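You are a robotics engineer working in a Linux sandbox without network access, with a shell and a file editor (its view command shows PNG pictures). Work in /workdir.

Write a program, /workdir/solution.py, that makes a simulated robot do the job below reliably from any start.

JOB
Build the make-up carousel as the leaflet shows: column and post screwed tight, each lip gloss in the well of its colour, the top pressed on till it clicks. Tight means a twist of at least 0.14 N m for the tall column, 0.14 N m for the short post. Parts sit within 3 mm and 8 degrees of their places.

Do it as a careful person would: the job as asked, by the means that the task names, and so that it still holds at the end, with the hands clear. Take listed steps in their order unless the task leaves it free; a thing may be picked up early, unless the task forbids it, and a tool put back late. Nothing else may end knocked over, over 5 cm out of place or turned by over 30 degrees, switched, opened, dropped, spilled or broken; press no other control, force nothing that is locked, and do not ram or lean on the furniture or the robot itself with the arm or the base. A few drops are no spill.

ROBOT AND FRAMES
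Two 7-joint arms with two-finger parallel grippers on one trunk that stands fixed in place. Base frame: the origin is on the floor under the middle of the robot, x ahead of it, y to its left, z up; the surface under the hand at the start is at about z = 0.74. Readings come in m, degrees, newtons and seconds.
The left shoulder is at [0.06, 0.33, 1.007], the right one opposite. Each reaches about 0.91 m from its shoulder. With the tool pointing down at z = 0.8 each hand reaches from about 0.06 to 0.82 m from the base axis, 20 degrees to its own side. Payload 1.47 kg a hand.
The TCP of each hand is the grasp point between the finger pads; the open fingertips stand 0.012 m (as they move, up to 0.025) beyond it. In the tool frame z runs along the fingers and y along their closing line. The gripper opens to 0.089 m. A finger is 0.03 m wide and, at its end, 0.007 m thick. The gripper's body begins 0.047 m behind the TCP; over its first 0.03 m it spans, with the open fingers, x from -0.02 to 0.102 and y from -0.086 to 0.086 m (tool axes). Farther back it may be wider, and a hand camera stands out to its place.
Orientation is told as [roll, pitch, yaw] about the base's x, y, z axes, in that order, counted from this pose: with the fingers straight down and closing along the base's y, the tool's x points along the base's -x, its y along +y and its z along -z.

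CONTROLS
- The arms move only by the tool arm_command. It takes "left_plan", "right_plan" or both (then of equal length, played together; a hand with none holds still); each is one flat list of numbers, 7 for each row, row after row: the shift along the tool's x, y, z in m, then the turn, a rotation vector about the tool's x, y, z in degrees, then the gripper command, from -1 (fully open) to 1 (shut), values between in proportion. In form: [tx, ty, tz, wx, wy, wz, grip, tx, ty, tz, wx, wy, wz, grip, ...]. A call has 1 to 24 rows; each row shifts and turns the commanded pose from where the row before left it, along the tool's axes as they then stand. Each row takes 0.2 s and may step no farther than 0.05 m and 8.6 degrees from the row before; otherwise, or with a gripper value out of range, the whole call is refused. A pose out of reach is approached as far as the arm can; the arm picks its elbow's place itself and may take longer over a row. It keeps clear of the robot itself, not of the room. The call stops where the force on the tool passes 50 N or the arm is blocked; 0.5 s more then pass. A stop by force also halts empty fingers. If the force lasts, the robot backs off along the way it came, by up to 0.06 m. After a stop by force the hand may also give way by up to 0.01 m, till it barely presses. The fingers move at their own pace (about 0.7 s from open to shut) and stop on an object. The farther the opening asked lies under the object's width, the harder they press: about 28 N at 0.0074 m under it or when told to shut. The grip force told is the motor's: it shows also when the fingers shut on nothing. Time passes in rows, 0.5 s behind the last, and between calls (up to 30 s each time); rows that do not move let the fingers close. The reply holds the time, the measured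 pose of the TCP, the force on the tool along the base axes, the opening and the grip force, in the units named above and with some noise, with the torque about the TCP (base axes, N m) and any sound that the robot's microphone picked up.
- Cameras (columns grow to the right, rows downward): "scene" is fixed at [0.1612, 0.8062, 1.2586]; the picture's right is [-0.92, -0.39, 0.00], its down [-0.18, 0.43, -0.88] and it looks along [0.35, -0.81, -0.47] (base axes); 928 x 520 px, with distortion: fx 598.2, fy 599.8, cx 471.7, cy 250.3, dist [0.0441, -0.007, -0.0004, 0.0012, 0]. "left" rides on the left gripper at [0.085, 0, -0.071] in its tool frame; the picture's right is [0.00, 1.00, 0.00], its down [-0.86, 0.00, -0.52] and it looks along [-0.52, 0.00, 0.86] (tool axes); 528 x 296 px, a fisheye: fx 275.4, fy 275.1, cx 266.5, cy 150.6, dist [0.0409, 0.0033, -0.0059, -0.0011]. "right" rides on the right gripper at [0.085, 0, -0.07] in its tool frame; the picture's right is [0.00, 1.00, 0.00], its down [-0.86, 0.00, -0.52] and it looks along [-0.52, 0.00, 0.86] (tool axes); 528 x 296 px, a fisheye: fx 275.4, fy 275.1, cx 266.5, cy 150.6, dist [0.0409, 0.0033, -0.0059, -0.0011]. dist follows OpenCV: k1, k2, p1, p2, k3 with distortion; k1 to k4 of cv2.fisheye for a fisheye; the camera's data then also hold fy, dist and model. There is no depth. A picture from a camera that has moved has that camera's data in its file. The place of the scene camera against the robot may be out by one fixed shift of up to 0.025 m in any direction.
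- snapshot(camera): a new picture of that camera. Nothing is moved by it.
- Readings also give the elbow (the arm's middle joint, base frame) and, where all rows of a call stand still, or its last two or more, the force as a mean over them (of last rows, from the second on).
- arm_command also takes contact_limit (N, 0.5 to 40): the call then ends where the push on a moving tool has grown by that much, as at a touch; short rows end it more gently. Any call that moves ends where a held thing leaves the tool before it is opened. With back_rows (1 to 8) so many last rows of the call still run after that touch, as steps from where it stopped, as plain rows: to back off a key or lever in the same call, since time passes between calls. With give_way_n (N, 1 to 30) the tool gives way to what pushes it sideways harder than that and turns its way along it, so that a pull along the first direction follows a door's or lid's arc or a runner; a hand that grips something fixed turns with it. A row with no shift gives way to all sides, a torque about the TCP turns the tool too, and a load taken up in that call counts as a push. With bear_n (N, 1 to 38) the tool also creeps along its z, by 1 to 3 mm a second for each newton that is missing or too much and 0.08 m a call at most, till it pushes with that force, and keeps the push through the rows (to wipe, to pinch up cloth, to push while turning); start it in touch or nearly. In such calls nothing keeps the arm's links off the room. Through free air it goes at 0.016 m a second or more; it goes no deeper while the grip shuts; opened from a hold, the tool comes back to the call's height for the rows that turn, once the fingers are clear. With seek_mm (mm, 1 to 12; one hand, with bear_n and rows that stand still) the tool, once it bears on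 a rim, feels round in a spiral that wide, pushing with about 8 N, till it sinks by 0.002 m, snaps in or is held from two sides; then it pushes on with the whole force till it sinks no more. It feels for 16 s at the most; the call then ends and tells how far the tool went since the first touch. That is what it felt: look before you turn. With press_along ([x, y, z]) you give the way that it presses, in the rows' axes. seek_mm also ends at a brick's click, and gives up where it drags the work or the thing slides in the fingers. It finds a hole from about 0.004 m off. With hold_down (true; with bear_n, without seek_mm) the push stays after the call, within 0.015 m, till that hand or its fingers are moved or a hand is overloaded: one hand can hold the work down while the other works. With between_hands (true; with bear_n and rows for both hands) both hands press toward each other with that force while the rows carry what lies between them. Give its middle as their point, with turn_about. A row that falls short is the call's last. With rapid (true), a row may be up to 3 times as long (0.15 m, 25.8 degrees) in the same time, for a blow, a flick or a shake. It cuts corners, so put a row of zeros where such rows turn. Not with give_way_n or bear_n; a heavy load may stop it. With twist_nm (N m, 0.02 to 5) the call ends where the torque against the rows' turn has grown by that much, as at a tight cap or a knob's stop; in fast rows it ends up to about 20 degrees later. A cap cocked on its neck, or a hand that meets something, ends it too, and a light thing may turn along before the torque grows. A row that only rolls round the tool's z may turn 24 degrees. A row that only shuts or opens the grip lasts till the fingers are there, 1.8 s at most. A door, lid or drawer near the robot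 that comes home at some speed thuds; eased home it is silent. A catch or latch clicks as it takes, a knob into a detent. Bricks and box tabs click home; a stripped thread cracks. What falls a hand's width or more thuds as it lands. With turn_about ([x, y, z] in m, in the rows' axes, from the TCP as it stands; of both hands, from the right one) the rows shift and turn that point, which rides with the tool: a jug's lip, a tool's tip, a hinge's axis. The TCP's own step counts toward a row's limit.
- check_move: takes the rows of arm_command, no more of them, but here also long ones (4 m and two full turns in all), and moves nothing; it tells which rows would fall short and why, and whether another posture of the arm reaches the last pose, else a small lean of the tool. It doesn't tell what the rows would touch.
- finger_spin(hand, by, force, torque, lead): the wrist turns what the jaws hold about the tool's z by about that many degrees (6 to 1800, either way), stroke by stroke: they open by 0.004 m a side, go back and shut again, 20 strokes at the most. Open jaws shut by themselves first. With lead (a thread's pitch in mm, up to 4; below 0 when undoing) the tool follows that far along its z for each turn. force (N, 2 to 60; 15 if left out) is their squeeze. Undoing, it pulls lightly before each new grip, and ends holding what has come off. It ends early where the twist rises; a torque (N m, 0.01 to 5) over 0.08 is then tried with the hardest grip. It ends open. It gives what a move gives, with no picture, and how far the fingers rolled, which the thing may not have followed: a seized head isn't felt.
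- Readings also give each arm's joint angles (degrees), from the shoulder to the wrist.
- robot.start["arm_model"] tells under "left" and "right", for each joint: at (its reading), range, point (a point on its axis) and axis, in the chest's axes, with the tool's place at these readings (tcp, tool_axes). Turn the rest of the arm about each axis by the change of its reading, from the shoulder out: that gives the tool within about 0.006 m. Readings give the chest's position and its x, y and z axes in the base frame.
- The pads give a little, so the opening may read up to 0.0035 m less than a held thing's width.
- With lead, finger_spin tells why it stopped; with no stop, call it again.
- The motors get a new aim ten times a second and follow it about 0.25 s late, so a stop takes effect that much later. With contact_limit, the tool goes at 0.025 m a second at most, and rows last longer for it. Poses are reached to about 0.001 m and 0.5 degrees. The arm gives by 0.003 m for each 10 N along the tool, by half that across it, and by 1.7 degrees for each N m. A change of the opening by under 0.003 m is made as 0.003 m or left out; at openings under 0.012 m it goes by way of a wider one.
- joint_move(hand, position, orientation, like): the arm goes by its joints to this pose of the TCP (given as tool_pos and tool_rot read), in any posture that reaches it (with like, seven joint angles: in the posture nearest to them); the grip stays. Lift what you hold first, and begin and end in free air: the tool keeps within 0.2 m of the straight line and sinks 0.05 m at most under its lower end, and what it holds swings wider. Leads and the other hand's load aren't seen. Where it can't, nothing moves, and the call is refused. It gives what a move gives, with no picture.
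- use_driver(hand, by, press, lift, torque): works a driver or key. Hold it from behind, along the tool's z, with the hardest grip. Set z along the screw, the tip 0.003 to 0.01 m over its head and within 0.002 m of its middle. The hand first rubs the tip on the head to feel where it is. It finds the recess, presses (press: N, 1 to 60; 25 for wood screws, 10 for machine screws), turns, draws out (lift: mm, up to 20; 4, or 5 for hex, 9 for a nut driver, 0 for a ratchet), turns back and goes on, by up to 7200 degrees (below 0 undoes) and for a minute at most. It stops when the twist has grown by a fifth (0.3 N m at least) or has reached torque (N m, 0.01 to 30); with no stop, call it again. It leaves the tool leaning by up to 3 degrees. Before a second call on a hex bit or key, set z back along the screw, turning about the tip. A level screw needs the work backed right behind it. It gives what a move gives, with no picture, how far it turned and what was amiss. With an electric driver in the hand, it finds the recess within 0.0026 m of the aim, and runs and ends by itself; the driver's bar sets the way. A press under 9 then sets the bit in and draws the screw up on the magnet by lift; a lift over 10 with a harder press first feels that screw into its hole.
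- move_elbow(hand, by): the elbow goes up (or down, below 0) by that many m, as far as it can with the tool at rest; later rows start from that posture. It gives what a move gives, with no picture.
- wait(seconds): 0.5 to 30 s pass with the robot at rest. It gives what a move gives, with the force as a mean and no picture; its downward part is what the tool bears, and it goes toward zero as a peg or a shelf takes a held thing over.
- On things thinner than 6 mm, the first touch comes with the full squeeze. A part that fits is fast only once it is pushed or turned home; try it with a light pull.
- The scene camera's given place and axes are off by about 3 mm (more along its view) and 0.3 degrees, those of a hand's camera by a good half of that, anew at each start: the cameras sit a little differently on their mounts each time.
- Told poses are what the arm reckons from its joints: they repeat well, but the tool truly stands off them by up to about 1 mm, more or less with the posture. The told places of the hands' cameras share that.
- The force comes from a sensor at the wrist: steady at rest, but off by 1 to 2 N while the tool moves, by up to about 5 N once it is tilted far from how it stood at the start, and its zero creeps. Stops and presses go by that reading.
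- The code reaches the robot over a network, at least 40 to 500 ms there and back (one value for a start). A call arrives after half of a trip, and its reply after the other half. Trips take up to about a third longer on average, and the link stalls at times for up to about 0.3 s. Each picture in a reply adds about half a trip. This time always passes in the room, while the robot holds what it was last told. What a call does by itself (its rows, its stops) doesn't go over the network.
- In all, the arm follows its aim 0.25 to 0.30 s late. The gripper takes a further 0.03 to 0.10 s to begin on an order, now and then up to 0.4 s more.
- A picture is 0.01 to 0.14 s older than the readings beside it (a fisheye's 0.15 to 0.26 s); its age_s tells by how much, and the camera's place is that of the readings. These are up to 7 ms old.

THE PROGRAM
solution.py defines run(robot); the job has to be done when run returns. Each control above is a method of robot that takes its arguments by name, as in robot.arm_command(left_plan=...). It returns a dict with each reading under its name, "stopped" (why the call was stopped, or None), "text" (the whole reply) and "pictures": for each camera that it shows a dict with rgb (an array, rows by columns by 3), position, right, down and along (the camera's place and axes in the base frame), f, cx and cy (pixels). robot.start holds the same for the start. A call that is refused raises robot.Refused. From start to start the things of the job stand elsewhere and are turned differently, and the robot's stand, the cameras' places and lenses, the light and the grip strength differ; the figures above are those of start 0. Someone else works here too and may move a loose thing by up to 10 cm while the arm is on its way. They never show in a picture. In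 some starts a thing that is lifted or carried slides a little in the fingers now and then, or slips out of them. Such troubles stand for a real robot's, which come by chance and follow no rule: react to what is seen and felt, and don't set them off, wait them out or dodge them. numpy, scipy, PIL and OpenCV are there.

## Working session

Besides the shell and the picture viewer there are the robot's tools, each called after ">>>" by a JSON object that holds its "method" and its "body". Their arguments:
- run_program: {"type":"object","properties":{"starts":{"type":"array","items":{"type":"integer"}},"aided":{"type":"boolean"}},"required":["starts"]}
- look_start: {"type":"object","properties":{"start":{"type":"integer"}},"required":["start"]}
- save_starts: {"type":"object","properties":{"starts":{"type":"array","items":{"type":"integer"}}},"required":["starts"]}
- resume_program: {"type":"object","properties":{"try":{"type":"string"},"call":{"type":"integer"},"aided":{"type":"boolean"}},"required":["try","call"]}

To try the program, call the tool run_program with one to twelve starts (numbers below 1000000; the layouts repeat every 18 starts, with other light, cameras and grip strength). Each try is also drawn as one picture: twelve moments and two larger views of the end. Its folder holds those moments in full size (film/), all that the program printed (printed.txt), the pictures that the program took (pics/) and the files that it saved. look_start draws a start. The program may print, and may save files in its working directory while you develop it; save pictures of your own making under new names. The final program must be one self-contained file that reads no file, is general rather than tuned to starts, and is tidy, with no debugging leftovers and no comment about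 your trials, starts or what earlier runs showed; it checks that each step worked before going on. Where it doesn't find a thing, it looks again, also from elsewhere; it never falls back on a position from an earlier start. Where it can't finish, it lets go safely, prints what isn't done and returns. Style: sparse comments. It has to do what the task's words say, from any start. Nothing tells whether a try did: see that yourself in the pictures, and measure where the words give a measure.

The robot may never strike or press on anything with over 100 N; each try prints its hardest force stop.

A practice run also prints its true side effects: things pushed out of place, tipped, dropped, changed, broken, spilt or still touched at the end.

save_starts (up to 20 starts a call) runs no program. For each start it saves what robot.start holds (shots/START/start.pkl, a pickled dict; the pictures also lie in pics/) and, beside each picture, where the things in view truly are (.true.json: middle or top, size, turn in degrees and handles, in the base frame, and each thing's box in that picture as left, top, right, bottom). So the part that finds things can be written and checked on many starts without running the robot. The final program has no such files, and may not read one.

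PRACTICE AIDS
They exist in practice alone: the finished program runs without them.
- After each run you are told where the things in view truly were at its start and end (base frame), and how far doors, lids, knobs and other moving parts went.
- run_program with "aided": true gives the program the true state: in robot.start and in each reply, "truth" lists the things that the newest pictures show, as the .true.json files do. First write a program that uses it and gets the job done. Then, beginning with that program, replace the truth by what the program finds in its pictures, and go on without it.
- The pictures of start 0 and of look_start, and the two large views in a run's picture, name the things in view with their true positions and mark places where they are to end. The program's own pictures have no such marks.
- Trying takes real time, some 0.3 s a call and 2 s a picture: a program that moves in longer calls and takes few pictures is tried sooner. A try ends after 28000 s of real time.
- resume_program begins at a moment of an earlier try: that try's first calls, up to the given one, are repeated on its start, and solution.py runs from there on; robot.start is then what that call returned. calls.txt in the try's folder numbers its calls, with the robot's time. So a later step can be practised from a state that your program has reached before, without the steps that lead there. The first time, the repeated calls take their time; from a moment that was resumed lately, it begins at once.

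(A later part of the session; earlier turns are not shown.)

```bash
cd /workdir && cat build.sh && wc -l src/* dev.py && cat src/1_see.py
```

```text
#!/bin/bash
# ./build.sh [dev files...]
cd /workdir
cat src/[1-9]_*.py "$@" > solution.py && python3 -m py_compile solution.py && wc -l solution.py
  412 src/1_see.py
  221 src/2_find.py
  122 src/3_arm.py
  157 src/4_bench.py
  145 src/5_handle.py
   25 src/6_job.py
   56 dev.py
 1138 total
"""Builds the make-up carousel with two arms, guided by the hand cameras and by touch."""
import copy
import functools
import itertools

import cv2
import numpy as np
from scipy import ndimage
from scipy.spatial.transform import Rotation

MM = 0.001
TABLE = 0.74
UP = np.array([0.0, 0.0, 1.0])
DOWN = np.diag([-1.0, 1.0, -1.0])


# ---------------------------------------------------------------- geometry

def pose(x=0.0, y=0.0, z=0.0, roll=0.0, pitch=0.0, yaw=0.0):
    T = np.eye(4)
    T[:3, :3] = Rotation.from_euler("xyz", [roll, pitch, yaw], degrees=True).as_matrix()
    T[:3, 3] = x, y, z
    return T


def moved(T, x=0.0, y=0.0, z=0.0):
    return pose(x, y, z) @ T


def turned(T, yaw):
    out = pose(yaw=yaw) @ T
    out[:3, 3] = T[:3, 3]
    return out


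def twist(v):
    T = pose(*v[:3])
    T[:3, :3] = Rotation.from_rotvec(v[3:]).as_matrix()
    return T


def apply(T, points):
    return np.asarray(points) @ T[:3, :3].T + T[:3, 3]


def inv(T):
    return np.linalg.inv(T)


def norm(v):
    return np.linalg.norm(v, axis=-1)


def wrap(angle, period=360.0):
    return (angle + period / 2) % period - period / 2


def bearing(v):
    return np.degrees(np.arctan2(v[1], v[0]))


def between(a, b):
    return np.degrees(np.arccos(np.clip(a @ b / (norm(a) * norm(b)), -1, 1)))


def ring_of(r, n=40):
    a = np.arange(n) * 2 * np.pi / n
    return r * np.stack([np.cos(a), np.sin(a)], 1)


def box_of(hx, hy):
    return np.array([[hx, hy], [-hx, hy], [-hx, -hy], [hx, -hy]], float)


def placed(outline, radius, yaw):
    return (outline + [radius, 0]) @ pose(yaw=yaw)[:2, :2].T


# ---------------------------------------------------------------- the parts

# Each channel is a mix of red, green and blue that is high on a face of that colour.
CHANNELS = {"light": (.33, .34, .33), "brass": (.6, .4, -1), "pink": (.8, -1, .2), "teal": (-1, .6, .4),
            "red": (1, -.5, -.5), "orange": (1, 0, -1), "brown": (1.4, -.4, -1), "purple": (.3, -1, .7)}
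# Ranges of hue, saturation and value.
COLOURS = {"purple": (-115, -70, .28, 1, .1, 2), "pink": (-48, -10, .2, 1, .08, 2), "red": (-9, 9, .42, 1, .12, 2),
           "brown": (9, 27, .25, .62, .1, .45), "orange": (19, 31, .6, 1, .26, 2), "brass": (31, 56, .42, 1, .12, 2),
           "teal": (-200, -160, .3, 1, .1, 2), "light": (-200, 160, 0, .22, .54, 2)}
GLOSSES = ("red", "orange", "brown", "purple")


class Shape:
    """Prisms and the edges that a camera can see of them, in mm over the middle of the base."""

    def __init__(self, period=None):
        self.period = period
        self.solids, self.hulls, self.edges = [], [], np.zeros((0, 14))

    def edge(self, a, b, left, right, colour, solid=-1):
        a, b = np.array(a) * MM, np.array(b) * MM
        n = max(1, round(norm(b - a) / 0.002))
        points = a + np.outer((np.arange(n) + 0.5) / n, b - a)
        rest = np.r_[(b - a) / norm(b - a), left, right, list(CHANNELS).index(colour), solid]
        self.edges = np.r_[self.edges, np.c_[points, np.tile(rest, (n, 1))]]

    def rim(self, outline, z, hole=False):
        """The border of a light face that looks up."""
        outline = outline[::-1] if hole else outline
        for a, b in zip(outline, np.roll(outline, -1, 0)):
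            self.edge([*a, z], [*b, z], UP, 0 * UP, "light")
        return self

    def solid(self, outline, z0, z1, colour=None):
        corners = np.array([[*p, z] for z in (z0, z1) for p in outline]) * MM
        self.solids.append(corners)
        if colour:
            ahead = np.roll(outline, -1, 0)
            sides = np.c_[(ahead - outline)[:, ::-1] * [1, -1], np.zeros(len(outline))]
            for a, b, side, before in zip(outline, ahead, sides, np.roll(sides, 1, 0)):
                self.edge([*a, z1], [*b, z1], UP, side, colour, len(self.hulls))
                self.edge([*a, z0], [*b, z0], side, -UP, colour, len(self.hulls))
                self.edge([*a, z0], [*a, z1], before, side, colour, len(self.hulls))
            self.hulls.append((corners, colour))
        return self

    def rods(self, colour, *steps):
        for r, z0, z1 in steps:
            self.solid(ring_of(r, 24 if r < 15 else 48), z0, z1, colour)
        return self

    @property
    def corners(self):
        return np.vstack(self.solids)

    def points(self):
        """Points all over the surface."""
        rims = [np.linspace(a, b, 6) for corners in self.solids for a, b in zip(*np.split(corners, 2))]
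        return np.vstack([np.vstack(rims) * [k, k, 1] for k in (1, 0.7, 0.4)])

    @property
    def height(self):
        return self.corners[:, 2].max()

    @property
    def radius(self):
        return norm(self.corners[:, :2]).max()


SEAT_R, SLOT_R, WELL_R = 62.0, 64.0, 42.0
HUB_H = 28.3


def deck(outer, rim_height):
    shape = Shape(90).solid(ring_of(outer), 0, rim_height).solid(ring_of(13.3), 0, HUB_H)
    shape.rim(ring_of(outer, 120), rim_height).rim(ring_of(outer - 3, 120), rim_height, hole=True)
    return shape.rim(ring_of(13.3), HUB_H).rim(ring_of(8, 30), HUB_H, hole=True)


def large_deck():
    shape = deck(95, 18)
    for yaw in range(0, 360, 90):
        shape.rim(placed(ring_of(23.5), SEAT_R, yaw + 45), 12)
        shape.rim(placed(ring_of(20.45), SEAT_R, yaw + 45), 12, hole=True)
        for side in (-3.6, 3.6):
            wall = placed(box_of(25, 1.53) + [0, side], SLOT_R, yaw)
            for a, b in (wall[:2], wall[2:]):
                shape.edge([*a, 14], [*b, 14], UP, 0 * UP, "light")
    return shape


def small_deck(colours=()):
    shape = deck(65.8, 12)
    for k, colour in enumerate(colours):
        shape.solid(placed(box_of(12.6, 12.6), WELL_R, 90 * k), 4, 17, colour)
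    return shape


SHAPES = {
    "foot": Shape().solid(ring_of(72), 0, 12).rim(ring_of(72, 100), 12)
                   .rods("brass", (12, 12, 16), (7.5, 16, 53.5), (3.7, 53.5, 65.7)),
    "ring": Shape().solid(ring_of(17), 0, 9).rim(ring_of(14.35), 9, hole=True).rim(ring_of(11.05), 9),
    "large deck": large_deck(),
    "small deck": small_deck(),
    "column": Shape().rods("brass", (12.25, 0, 64), (7.5, 64, 102.7), (3.7, 102.7, 115)),
    "post": Shape().rods("brass", (12.25, 0, 27), (8, 27, 55), (4, 55, 63)),
    "divider": Shape(180).solid(box_of(27.5, 1.5), 0, 44, "teal"),
    "pot": Shape().rods("pink", (20, 0, 46)).rim(ring_of(17), 46, hole=True),
    "top": Shape().solid(ring_of(12), 0, 11).rods("pink", (31, 11, 19.7)).rods("brass", (7, 14, 38))
                  .solid(ring_of(4), 38, 43).rim(ring_of(28, 60), 19.7, hole=True),
    **{colour: Shape(90).solid(box_of(9, 9), 0, 40, colour).solid(box_of(9, 9), 40, 62, "brass") for colour in GLOSSES},
}


# ---------------------------------------------------------------- the hand

def fingertip(opening):
    """How far the fingertips stand beyond the TCP."""
    return np.sqrt(0.055 ** 2 - (opening / 2 - 0.009) ** 2) - 0.0303


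def hand_boxes(opening):
    """Lower and upper corners of boxes round the hand in the tool frame; the first six are the fingers."""
    w, tip = opening / 2, fingertip(opening)
    boxes = []
    for half, y0, y1, z0, z1 in ((.015, w, w + .007, tip - .04, tip), (.009, w + .007, w + .013, tip - .04, tip - .011),
                                 (.015, w + .003, w + .036, -.085, tip - .04)):
        boxes += [((-half, y0, z0), (half, y1, z1)), ((-half, -y1, z0), (half, -y0, z1))]
    boxes += [((-.028, -.04, -.09), (.028, .04, -.05)), ((-.04, -.052, -.3), (.04, .052, -.09)),
              ((-.06, -.02, -.127), (-.03, .02, -.087)), ((.072, -.016, -.11), (.111, .016, -.068)),
              ((.03, -.012, -.14), (.08, .012, -.087)), ((-.11, -.11, -.3), (.11, .11, -.2))]
    return np.array(boxes)


def box_points(box, spacing):
    axes = [np.linspace(a, b, int(np.ceil((b - a) / spacing)) + 1) for a, b in box.T]
    points = np.stack(np.meshgrid(*axes), -1).reshape(-1, 3)
    return points[((points == box[0]) | (points == box[1])).any(1)]


@functools.cache
def hand_points(opening, spacing):
    return np.vstack([box_points(box, spacing) for box in hand_boxes(opening)])


# ---------------------------------------------------------------- pictures

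class Eye:
    """What is known of one hand camera: its colour balance and the error of its mount."""

    def __init__(self, picture, tool):
        self.tool = inv(camera_pose(picture)) @ tool
        self.table_colour = None
        self.mount = np.eye(4)


def camera_pose(picture):
    T = pose(*picture["position"])
    T[:3, :3] = Rotation.from_matrix(np.array([picture[key] for key in ("right", "down", "along")]).T).as_matrix()
    return T


class View:
    def __init__(self, picture, eye, opening):
        self.eye, self.rgb = eye, np.asarray(picture["rgb"], np.float32)
        self.h, self.w = self.rgb.shape[:2]
        self.f, self.centre = np.array([picture["f"], picture["fy"]]), np.array([picture["cx"], picture["cy"]])
        self.dist = np.r_[np.array(picture["dist"])[::-1], 1]
        self.told = camera_pose(picture)
        self.tool = self.told @ eye.tool
        self.cache = {}
        fingers = [self.cover(apply(self.tool, box_points(box, 1))) for box in hand_boxes(opening)[:6]]
        self.clear = 1 - cv2.dilate(np.max(fingers, 0), np.ones((7, 7) if opening > 0.06 else (2, 2), np.uint8))
        self.clear[:2] = self.clear[-2:] = self.clear[:, :2] = self.clear[:, -2:] = 0

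    @property
    def camera(self):
        return self.told @ self.eye.mount

    def without(self, parts):
        """This view with the places of the given parts blanked out."""
        view = copy.copy(self)
        for part in parts:
            for corners in part.shape.solids:
                cover = self.cover(apply(part.T, corners))
                view.clear = view.clear * (1 - cv2.dilate(cover, np.ones((5, 5), np.uint8)))
        return view

    def project(self, points):
        camera = self.camera
        q = (points - camera[:3, 3]) @ camera[:3, :3]
        r = np.hypot(q[..., 0], q[..., 1]) + 1e-12
        angle = np.minimum(np.arctan2(r, q[..., 2]), 1.4)
        return q[..., :2] * (angle * np.polyval(self.dist, angle ** 2) / r)[..., None] * self.f + self.centre

    def cover(self, points):
        hull = cv2.convexHull(np.round(self.project(points) * 8).astype(np.int32))
        return cv2.fillConvexPoly(np.zeros((self.h, self.w), np.uint8), hull, 1, shift=3)

    @staticmethod
    def sample(image, uv, border=cv2.BORDER_CONSTANT):
        uv = uv.astype(np.float32)
        if uv.ndim == 2:
            return View.sample(image, uv[None], border)[0] if len(uv) else np.zeros(0)
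        return cv2.remap(image, uv[..., 0], uv[..., 1], cv2.INTER_LINEAR, borderMode=border)

    def table_pixels(self):
        x, y = np.meshgrid(np.arange(.45, .8, .01), np.arange(-.55, .5, .01))
        uv = self.project(np.stack([x, y, 0 * x + TABLE], -1))
        return self.sample(cv2.blur(self.rgb, (3, 3)), uv)[self.sample(self.clear, uv) > 0]

    def balanced(self, blur):
        return cv2.GaussianBlur(self.rgb, (0, 0), blur) * (0.425 / self.eye.table_colour).astype(np.float32)

    def channels(self, blur):
        """All channels, one under the other."""
        if blur not in self.cache:
            mixed = self.balanced(blur) @ np.array(list(CHANNELS.values()), np.float32).T
            self.cache[blur] = np.ascontiguousarray(np.vstack(mixed.transpose(2, 0, 1)))
        return self.cache[blur]

    def mask(self, colour):
        if colour not in self.cache:
            image = self.balanced(0.8)
            if colour == "table":
                mask = (np.ptp(image, axis=2) < 0.02 + 0.09 * image[..., 1]) & (abs(image[..., 1] - 0.38) < 0.2)
            else:
                h, s, v = cv2.split(cv2.cvtColor(image * np.float32([0.94, 1, 1.08]), cv2.COLOR_RGB2HSV))
                h = (h + 200) % 360 - 200
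                h0, h1, s0, s1, v0, v1 = COLOURS[colour]
                mask = (h > h0) & (h <= h1) & (s >= s0) & (s <= s1) & (v > v0) & (v < v1)
            self.cache[colour] = mask.astype(np.float32)
        return self.cache[colour]

    def outline(self, shape, T):
        """The shape's visible edges: points, pixels, outward normals, channel offsets and pixels per metre."""
        E = shape.edges
        sight = apply(inv(T), self.camera[:3, 3]) - E[:, :3]
        side = ((E[:, 6:9] * sight).sum(1) > 0).astype(int) - ((E[:, 9:12] * sight).sum(1) > 0)
        E, side = E[side != 0], side[side != 0]
        points = apply(T, E[:, :3])
        uv = self.project(points)
        J = np.stack([self.project(points + 1e-4 * axis) - uv for axis in np.eye(3)], 2) / 1e-4
        along = np.einsum("nij,nj->ni", J, E[:, 3:6] @ T[:3, :3].T * side[:, None])
        normal = along[:, ::-1] * [-1, 1] / (norm(along)[:, None] + 1e-9)
        keep = self.sample(self.clear, uv) > 0
        for k, (corners, colour) in enumerate(shape.hulls if len(shape.hulls) > 1 else ()):
            hides = [i for i, (other, c) in enumerate(shape.hulls)
                     if i != k and (c == colour or other[-1, 2] < corners[-1, 2])]
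            keep &= ~(np.isin(E[:, 13], hides) & (self.sample(self.cover(apply(T, corners)), uv + 2 * normal) > 0))
        return points[keep], uv[keep], normal[keep], np.outer(E[keep, 12], [0, self.h]), J[keep]

    def edges_near(self, uv, normal, channel, reach):
        """How far along each normal the nearest edge lies, and how clear it is."""
        s = np.arange(-reach - 0.75, reach + 0.8, 0.25)
        line = (uv + channel)[:, None] + s[:, None] * normal[:, None]
        along = normal[:, None, ::-1] * [1, -1]
        profile = sum(self.sample(self.channels(0.6), line + k * along) for k in (-1, 0, 1)) / 3
        fall, s = profile[:, :-6] - profile[:, 6:], s[3:-3]
        peak = np.zeros_like(fall, bool)
        peak[:, 1:-1] = (fall[:, 1:-1] >= fall[:, :-2]) & (fall[:, 1:-1] >= fall[:, 2:])
        merit = np.where(peak, np.sqrt(np.maximum(fall, 0)) * np.exp(-0.4 * (s / reach) ** 2), 0)
        i, rows = np.clip(merit.argmax(1), 1, len(s) - 2), np.arange(len(uv))
        a, b, c = fall[rows, i - 1], fall[rows, i], fall[rows, i + 1]
        offset = s[i] + 0.25 * np.clip((a - c) / (2 * (a - 2 * b + c) - 1e-9), -1, 1)
        return offset, np.clip((b - 0.015) / 0.03, 0, 1) * (merit[rows, i] > 0)


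def sweep(shape, T, views, span, step, yaws=(0,)):
    """The best match among all level shifts and the given turns of a pose."""
    ticks = np.arange(-round(span / step), round(span / step) + 1) * step
    shifts = np.array(list(itertools.product(ticks, ticks)))
    best = (-np.inf, T)
    for yaw in yaws:
        trial, score, count = turned(T, yaw), np.zeros(len(shifts)), 10
        for view in views:
            _, uv, normal, channel, J = view.outline(shape, trial)
            if len(uv):
                gap = float(np.clip(np.round(0.7 * step * np.median(norm(J[:, 0]))), 1, 3))
                image = view.channels(0.7 * gap)
                at = uv + channel + np.einsum("nij,kj->kni", J[:, :, :2], shifts)
                fall = view.sample(image, at - gap * normal) - view.sample(image, at + gap * normal)
                score += np.tanh(fall / 0.08).sum(1)
                count += len(uv)
        if score.max() / count > best[0]:
            best = (score.max() / count, moved(trial, *shifts[score.argmax()]))
    return best[1]


def fit(shape, T, views, sigma, frame=None, reaches=(3, 2, 1.5, 1.5), eye=None):
    """Refines a pose on the edges and tells the share of them that match.

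    sigma: how far it may be out, in mm and degrees along and about the axes of frame.
    eye: a camera whose mount is refined as well."""
    frame = pose(*T[:3, 3]) if frame is None else frame
    sigma = np.r_[sigma, [2, 2, 2, .2, .2, .2] if eye else np.zeros(6)] * np.tile([MM] * 3 + [np.pi / 180] * 3, 2)
    prior, total, start, share = 1 / (sigma + 1e-7) ** 2, np.zeros(12), T, 0.0
    mount = eye.mount if eye else None
    for reach in reaches:
        rows, offsets, weights = [], [], []
        for view in views:
            points, uv, normal, channel, J = view.outline(shape, T)
            if len(uv):
                offset, weight = view.edges_near(uv, normal, channel, reach)
                g = np.einsum("ni,nij->nj", normal, J)
                blocks = [np.c_[g @ F[:3, :3], np.cross(points - F[:3, 3], g) @ F[:3, :3]] for F in (frame, view.camera)]
                rows.append(np.c_[blocks[0], -blocks[1]])
                offsets.append(offset)
                weights.append(weight)
        if sum(map(len, rows)) < 12:
            return T, 0.0
        A, offset, weight = np.vstack(rows), np.concatenate(offsets), np.concatenate(weights)
        step = np.zeros(12)
        for k in range(8):
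            robust = 2 * weight / (1 + ((offset - A @ step) / (reach * (1 if k < 2 else 0.3))) ** 2)
            step = np.linalg.solve(A.T @ (A * robust[:, None]) + np.diag(prior), A.T @ (robust * offset) - prior * total)
        total += step
        T = frame @ twist(total[:6]) @ inv(frame) @ start
        if eye:
            eye.mount = mount @ twist(total[6:])
        share = np.mean(weight * (abs(offset - A @ step) < 0.8))
    return T, share


def painted(shape, T, views):
    """The share of the shape's picture that has the colour it should."""
    good = count = 0
    for view in views:
        covers = [(view.cover(apply(T, corners)), colour) for corners, colour in shape.hulls]
        whole = cv2.erode(np.max([cover for cover, _ in covers], 0), np.ones((3, 3), np.uint8)) * view.clear
        good += (whole * np.max([cover * view.mask(colour) for cover, colour in covers], 0)).sum()
        count += whole.sum()
    return good / max(count, 1)
```

```bash
cd /workdir && cat src/2_find.py src/3_arm.py
```

```text
# ---------------------------------------------------------------- finding things on the table

CELL = 0.0025
ORIGIN = np.array([0.22, -0.80])
GRID = ORIGIN + CELL * np.stack(np.meshgrid(np.arange(320), np.arange(640), indexing="ij"), -1)
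DECKS = ("large deck", "small deck")
PEG_H, RACK_H = 0.008, 0.006


class Part:
    def __init__(self, kind, T, score=1.0):
        self.kind, self.T, self.score, self.shape = kind, T, score, SHAPES[kind]
        self.on = self.wells = None

    @property
    def middle(self):
        return apply(self.T, [0, 0, self.shape.height / 2])

    @property
    def upright(self):
        return self.T[2, 2] > 0.9

    def __str__(self):
        return f"{self.kind} lip gloss" if self.kind in GLOSSES else self.kind


def cells(xy):
    index = np.round((np.asarray(xy)[..., :2] - ORIGIN) / CELL).astype(int)
    return np.clip(index[..., 0], 0, GRID.shape[0] - 1), np.clip(index[..., 1], 0, GRID.shape[1] - 1)


def disc(radius):
    n = int(np.ceil(radius / CELL))
    return (np.hypot(*np.mgrid[-n:n + 1, -n:n + 1]) * CELL <= radius + 1e-9).astype(np.uint8)


def footprint(points):
    hull = cv2.convexHull(np.round((points[:, 1::-1] - ORIGIN[::-1]) / CELL * 8).astype(np.int32))
    return cv2.fillConvexPoly(np.zeros(GRID.shape[:2], np.uint8), hull, 1, shift=3)


def sharpness(view, points):
    sight = view.camera[:3, 3] - points
    return np.maximum(sight[..., 2], 0) / norm(sight) ** 3


def plan_views(views, images, height):
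    """Pictures laid out on a level plane, each with the weight of its cells."""
    for view, image in zip(views, images):
        if ("plan", height) not in view.cache:
            points = np.dstack([GRID, np.full(GRID.shape[:2], TABLE + height)])
            uv = view.project(points).astype(np.float32)
            view.cache["plan", height] = uv, np.float32(view.sample(view.clear, uv) * sharpness(view, points))
        uv, weight = view.cache["plan", height]
        yield view.sample(image, uv), weight


def blend(views, images, height):
    layers = list(plan_views(views, images, height))
    return sum(image * weight for image, weight in layers) / (sum(weight for _, weight in layers) + 0.5)


def vote(views, colour, height):
    return blend(views, [view.mask(colour) for view in views], height)


def peaks(score, apart, least, most):
    found, score = [], score.copy()
    while len(found) < most and score.max() > least:
        found.append(GRID[np.unravel_index(score.argmax(), score.shape)])
        score[norm(GRID - found[-1]) < apart] = -np.inf
    return found


def band(image, r0, r1):
    kernel = disc(r1).astype(np.float32)
    if r0:
        kernel -= np.pad(disc(r0), (len(kernel) - len(disc(r0))) // 2)
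    return cv2.filter2D(np.float32(image), -1, kernel / kernel.sum())


def best_views(views, point, count=3):
    point = np.array(point)
    around = point + np.c_[ring_of(0.025, 8), np.zeros(8)]
    merit = [sharpness(view, point) * view.sample(view.clear, view.project(around)).mean() ** 2 for view in views]
    return [views[i] for i in np.argsort(merit)[::-1][:count] if merit[i] > 0.25 * max(merit)]


def candidates(kind, views):
    """Places where the colours suggest a part of this kind."""
    if kind == "ring":
        grey = [np.log(view.balanced(0.8)[..., 1] + 0.05) for view in views]
        lines = [np.minimum(abs(image - cv2.GaussianBlur(image, (0, 0), 2.5)), 0.08) / 0.08 for image in grey]
        lines, bare = blend(views, lines, 0.008), vote(views, "table", 0.008)
        plain = (band(bare, 0.02, 0.03) > 0.6) & (band(bare, 0, 0.017) > 0.2)
        return peaks(plain * (np.minimum(band(lines, 0, 0.011), band(lines, 0.011, 0.017)) - band(lines, 0.022, 0.03)),
                     0.02, 0.05, 14)
    if kind == "foot" or kind in DECKS:
        light, r = vote(views, "light", 0.012), SHAPES[kind].radius
        return peaks(band(light, r - 0.02, r) + band(light, 0, r) - 2 * band(light, r + 0.004, r + 0.016), 0.06, 0.4, 4)
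    colour, r = SHAPES[kind].hulls[0][1], min(SHAPES[kind].radius, 0.02)
    return peaks(band(vote(views, colour, 0.015), 0, r), 0.03, 0.15, 14 if colour in ("pink", "brass") else 6)


def postures(kind, fallen):
    """Resting poses about the part's middle, with the turns to try."""
    shape = SHAPES[kind]
    if kind not in ("post", "divider") or (fallen and kind == "post"):
        yield pose(z=PEG_H if kind == "column" else 0), range(0, 90, 10) if kind in GLOSSES else (0,)
    if fallen and kind == "column":
        yield pose(), (0,)
    if kind == "post" or (fallen and kind in ("column", "pot", "divider") + GLOSSES):
        rest = pose(0, shape.height / 2, shape.corners[:, 1].max(), roll=90)
        yield rest, range(0, 360, 10)


def well_colours(T, views):
    """The small deck's pose with the red well on its x axis, and the wells' colours counted round from there."""
    angles = np.arange(0, 360, 3)
    walls = [np.c_[placed(np.vstack([box_of(11, 11), ring_of(11, 4)]), WELL_R, a), np.full(8, 16)] * MM for a in angles]
    walls = apply(T, np.array(walls))
    votes = {colour: sum(view.sample(view.mask(colour), view.project(walls)).mean(1) for view in views)
             for colour in GLOSSES}
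    _, first, order = max((sum(votes[colour][(i + 30 * k) % 120] for k, colour in enumerate(order)), i, order)
                          for order in itertools.permutations(GLOSSES) if order[0] == "red" for i in range(120))
    return turned(T, angles[first]), order


def examine(kind, T, yaws, views, span=0.015, wells=None):
    """Fits one kind of part near a pose and scores the match."""
    part = Part(kind, T)
    centre, sigma = pose(*part.middle[:2], TABLE), (5, 5, 0, 0, 0, 10 if part.shape.period or not part.upright else 0)
    trials = [centre @ pose(yaw=yaw) @ inv(centre) @ T for yaw in yaws]
    if kind == "divider" and part.upright:
        trials = [pose(*T[:3, 3], yaw=bearing(T[:, 0]), roll=lean) for lean in (-4, -2, 0, 2, 4)]
        sigma = (5, 5, 0, 1.5, 0, 2)
    trials = [sweep(part.shape, trial, views, span, 0.003 if len(yaws) > 1 else 0.0015) for trial in trials]
    if len(trials) > 1:
        trials = [fit(part.shape, trial, views, sigma, frame=trial if part.upright else None, reaches=(3, 2))
                  for trial in trials]
        trials = [max(trials, key=lambda trial: trial[1] * painted(part.shape, trial[0], views))[0]]
    T = trials[0]
    if kind == "small deck":
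        T, part.wells = (T, wells) if wells else well_colours(T, views)
        part.shape = small_deck(part.wells)
    if kind in DECKS:
        T = sweep(part.shape, T, views, 0.0015, 0.0015, np.arange(-45, 45, 1.5))
    part.T, part.score = fit(part.shape, T, views, sigma, frame=T if part.upright else None)
    if part.shape.hulls:
        part.score = np.sqrt(part.score * painted(part.shape, part.T, views))
    return part


def detect(kind, views, known, fallen=False):
    """Parts of this kind that aren't among the known ones, the likeliest first."""
    taken = np.zeros(GRID.shape[:2], np.uint8)
    for part in known:
        taken |= footprint(apply(part.T, part.shape.corners))
    found = []
    for x, y in candidates(kind, views):
        near = best_views(views, (x, y, TABLE + 0.02))
        if near and not taken[cells((x, y))]:
            found += [examine(kind, pose(x, y, TABLE) @ rest, yaws, near) for rest, yaws in postures(kind, fallen)]
    distinct = []
    for part in sorted(found, key=lambda part: -part.score):
        if not taken[cells(part.middle)] and all(norm((part.middle - other.middle)[:2]) > 0.03 for other in distinct):
            distinct.append(part)
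    return distinct


def rack_guess(views):
    """Rough poses of the four dividers, which stand side by side."""
    teal = np.min([vote(views, "teal", height) for height in (0.03, 0.04)], 0)
    labels, count = ndimage.label(cv2.morphologyEx(np.uint8(teal > 0.4), cv2.MORPH_CLOSE, disc(0.02)))
    if not count:
        return []
    points = GRID[labels == np.bincount(labels.ravel())[1:].argmax() + 1]
    rack = Shape()
    for k in range(4):
        rack.solid(box_of(27.5, 1.5) + [0, 36 * k - 54], 0, 44, "teal")
    axis = np.linalg.svd(points - points.mean(0), full_matrices=False)[2][0]
    T = pose(*points.mean(0), TABLE + RACK_H, yaw=bearing(axis) + 90)
    near = best_views(views, T[:3, 3], 4)
    T = fit(rack, sweep(rack, T, near, 0.03, 0.003, range(-20, 21, 2)), near, (3, 3, 0, 0, 0, 3))[0]
    return [Part("divider", T @ pose(y=(36 * k - 54) * MM), painted(rack, T, near)) for k in range(4)]


class Table:
    """The table's extent and the height of whatever stands on it besides the parts."""

    def __init__(self, views, parts):
        layers = list(plan_views(views, [view.mask("table") for view in views], 0.0))
        best = np.max([weight for _, weight in layers], 0)
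        bare = np.max([mask * (weight > 0.3 * best) for mask, weight in layers], 0) > 0.6
        mostly = vote(views, "table", 0.0) > 0.6
        labels, _ = ndimage.label(cv2.morphologyEx(np.uint8(mostly), cv2.MORPH_OPEN, disc(0.015)))
        self.top = footprint(np.vstack([GRID[labels == np.bincount(labels.ravel())[1:].argmax() + 1],
                                        *(apply(part.T, part.shape.corners)[:, :2] for part in parts)]))
        fixed = np.uint8(~bare) * self.top
        for part in parts:
            if part.kind not in ("divider", "column"):
                fixed *= 1 - cv2.dilate(footprint(apply(part.T, part.shape.corners)), disc(0.012))
        fixed = cv2.morphologyEx(cv2.morphologyEx(fixed, cv2.MORPH_OPEN, disc(0.005)), cv2.MORPH_CLOSE, disc(0.01))
        labels, count = ndimage.label(fixed)
        fixed[:] = 0
        for blob in (GRID[labels == k + 1] for k in range(count)):
            if len(blob) * CELL ** 2 > 0.0015:
                fixed |= footprint(blob)
        fixed[int(GRID.shape[0] * 0.9):] = 1
        depth = ndimage.distance_transform_edt(fixed) * CELL
        self.fixed = np.float32(fixed * np.clip(1.7 * depth - 0.02, 0.022, 0.25))

    def heights(self, parts):
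        heights = self.fixed.copy()
        for part in parts:
            for corners in part.shape.solids:
                corners = apply(part.T, corners)
                heights = np.maximum(heights, footprint(corners) * np.float32(corners[:, 2].max() - TABLE))
        return heights


# ---------------------------------------------------------------- the arms

class Trouble(Exception):
    """Something went wrong that a new attempt may mend."""


def tool_at(x, y, z, yaw, lean=0.0):
    """A tool pose; lean tips the wrist toward the camera's side."""
    return pose(x, y, z, pitch=-lean, yaw=yaw) @ pose(pitch=180)


def tilt_of(T):
    """The level rotation vector that takes straight down to the tool's axis."""
    axis = np.cross(-UP, T[:3, 2])
    return axis / (norm(axis) + 1e-12) * np.radians(between(-UP, T[:3, 2]))


def difference(a, b):
    """The shift and the rotation vector from pose a to pose b, in the base frame."""
    return np.r_[b[:3, 3] - a[:3, 3], Rotation.from_matrix(b[:3, :3] @ a[:3, :3].T).as_rotvec()]


def changed(T, change):
    out = twist(change) @ pose(*-T[:3, 3]) @ T
    return moved(out, *T[:3, 3])


def jaws(opening):
    return float(np.clip((0.0448 - opening) / 0.0455, -1, 1))


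class Arm:
    def __init__(self, robot, name):
        self.robot, self.name, self.side = robot, name, 1 if name == "left" else -1
        self.shoulder = np.array([0.06, 0.33 * self.side, 1.007])
        self.grip, self.held, self.hold = -1.0, None, None
        self.note(robot.start)
        self.aim, self.eye = self.tool, Eye(robot.start["pictures"][name], self.tool)

    def note(self, reply):
        read = lambda key: np.array(reply[f"{self.name}_{key}"])
        self.tool = pose(*read("tool_pos"), *read("tool_rot")) @ pose(pitch=180)
        self.opening, self.force, self.torque = float(read("opening")), read("wrist_force"), read("ft_torque")
        self.reply = reply
        self.stopped = reply.get("stopped") or ("out of reach" if "out of reach" in reply["text"] else None)

    def wrist(self, T):
        """How far the arm has to stretch for a pose, and the turn of its last joint counted from the stop."""
        back = apply(inv(T), self.shoulder) + [0, 0, 0.2467]
        return np.hypot(norm(back[:2]) - 0.076, back[2]), self.side * bearing(back) % 360

    def spin(self, T):
        """The tool's turn about the vertical, unwrapped to lie within the last joint's range."""
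        yaw = bearing(-Rotation.from_rotvec(-tilt_of(T)).apply(T[:3, 0]))
        rough = bearing(T[:3, 3] - self.shoulder) + self.side * self.wrist(T)[1]
        return rough + wrap(yaw - rough)

    def rows(self, poses):
        rows = []
        for a, b in zip([self.aim] + poses, poses):
            step = inv(a) @ b
            rows += [*step[:3, 3], *Rotation.from_matrix(step[:3, :3]).as_rotvec(degrees=True), self.grip]
        return {f"{self.name}_plan": [float(value) for value in rows]}

    def play(self, poses, rest=0, **options):
        """Goes through the poses, one a row, and tells whether it got to the last."""
        poses = list(poses) or [self.aim]
        poses += poses[-1:] * rest
        for chunk in np.array_split(np.arange(len(poses)), -(-len(poses) // 24)):
            chunk = [poses[i] for i in chunk]
            self.note(self.robot.arm_command(**self.rows(chunk), **options))
            if self.stopped and "on the row's line" in self.stopped:
                way = [changed(a, difference(a, b) * k / 20) for a, b in zip([self.aim] + chunk, chunk) for k in range(21)]
                self.aim = min(way, key=lambda T: norm(difference(T, self.tool) * [1, 1, 1, .05, .05, .05]))
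            else:
                self.aim = self.tool if self.stopped or "bear_n" in options else chunk[-1]
            if self.stopped:
                return False
        return True

    def line(self, goal, step=0.02, **options):
        change = difference(self.aim, goal)
        count = int(max(norm(change[:3]) / step, np.degrees(norm(change[3:])) / 6)) + 1
        return self.play([changed(self.aim, change * (k + 1) / count) for k in range(count)], **options)

    def swing(self, goal):
        """Goes by the joints into the posture with the elbow up and the shoulder leaning forward."""
        angles = Rotation.from_matrix(goal[:3, :3] @ DOWN).as_euler("xyz", degrees=True)
        like = [-bearing(goal[:3, 3] - self.shoulder) - 15 * self.side, 20, 15 * self.side, 100, 0, 70,
                self.wrist(goal)[1] - 180]
        try:
            self.note(self.robot.joint_move(hand=self.name, position=goal[:3, 3].tolist(), orientation=angles.tolist(),
                                            like=[float(angle) for angle in like]))
            self.aim = self.tool if self.stopped else goal
        except self.robot.Refused:
            pass

    def settle(self, goal, within=0.0004):
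        """Goes to a pose and makes up for the joints' sticking."""
        self.line(goal, 0.005)
        for _ in range(5):
            miss = difference(self.tool, goal)
            if norm(miss[:2]) < within:
                break
            aim = changed(self.aim, 0.7 * miss)
            self.play([moved(aim, z=0.003), aim])

    def lower(self, z, step, limit):
        """Goes straight down till the TCP is at z, and tells whether it got there without a touch."""
        return self.line(moved(self.aim, z=z - self.tool[2, 3]), step, contact_limit=limit)

    def set_opening(self, opening):
        self.grip = jaws(opening) if opening else 1.0
        self.play([])

    def look(self):
        picture = self.robot.snapshot(camera=self.name)["pictures"][self.name]
        view = View(picture, self.eye, self.opening)
        self.tool = view.tool
        return view
```

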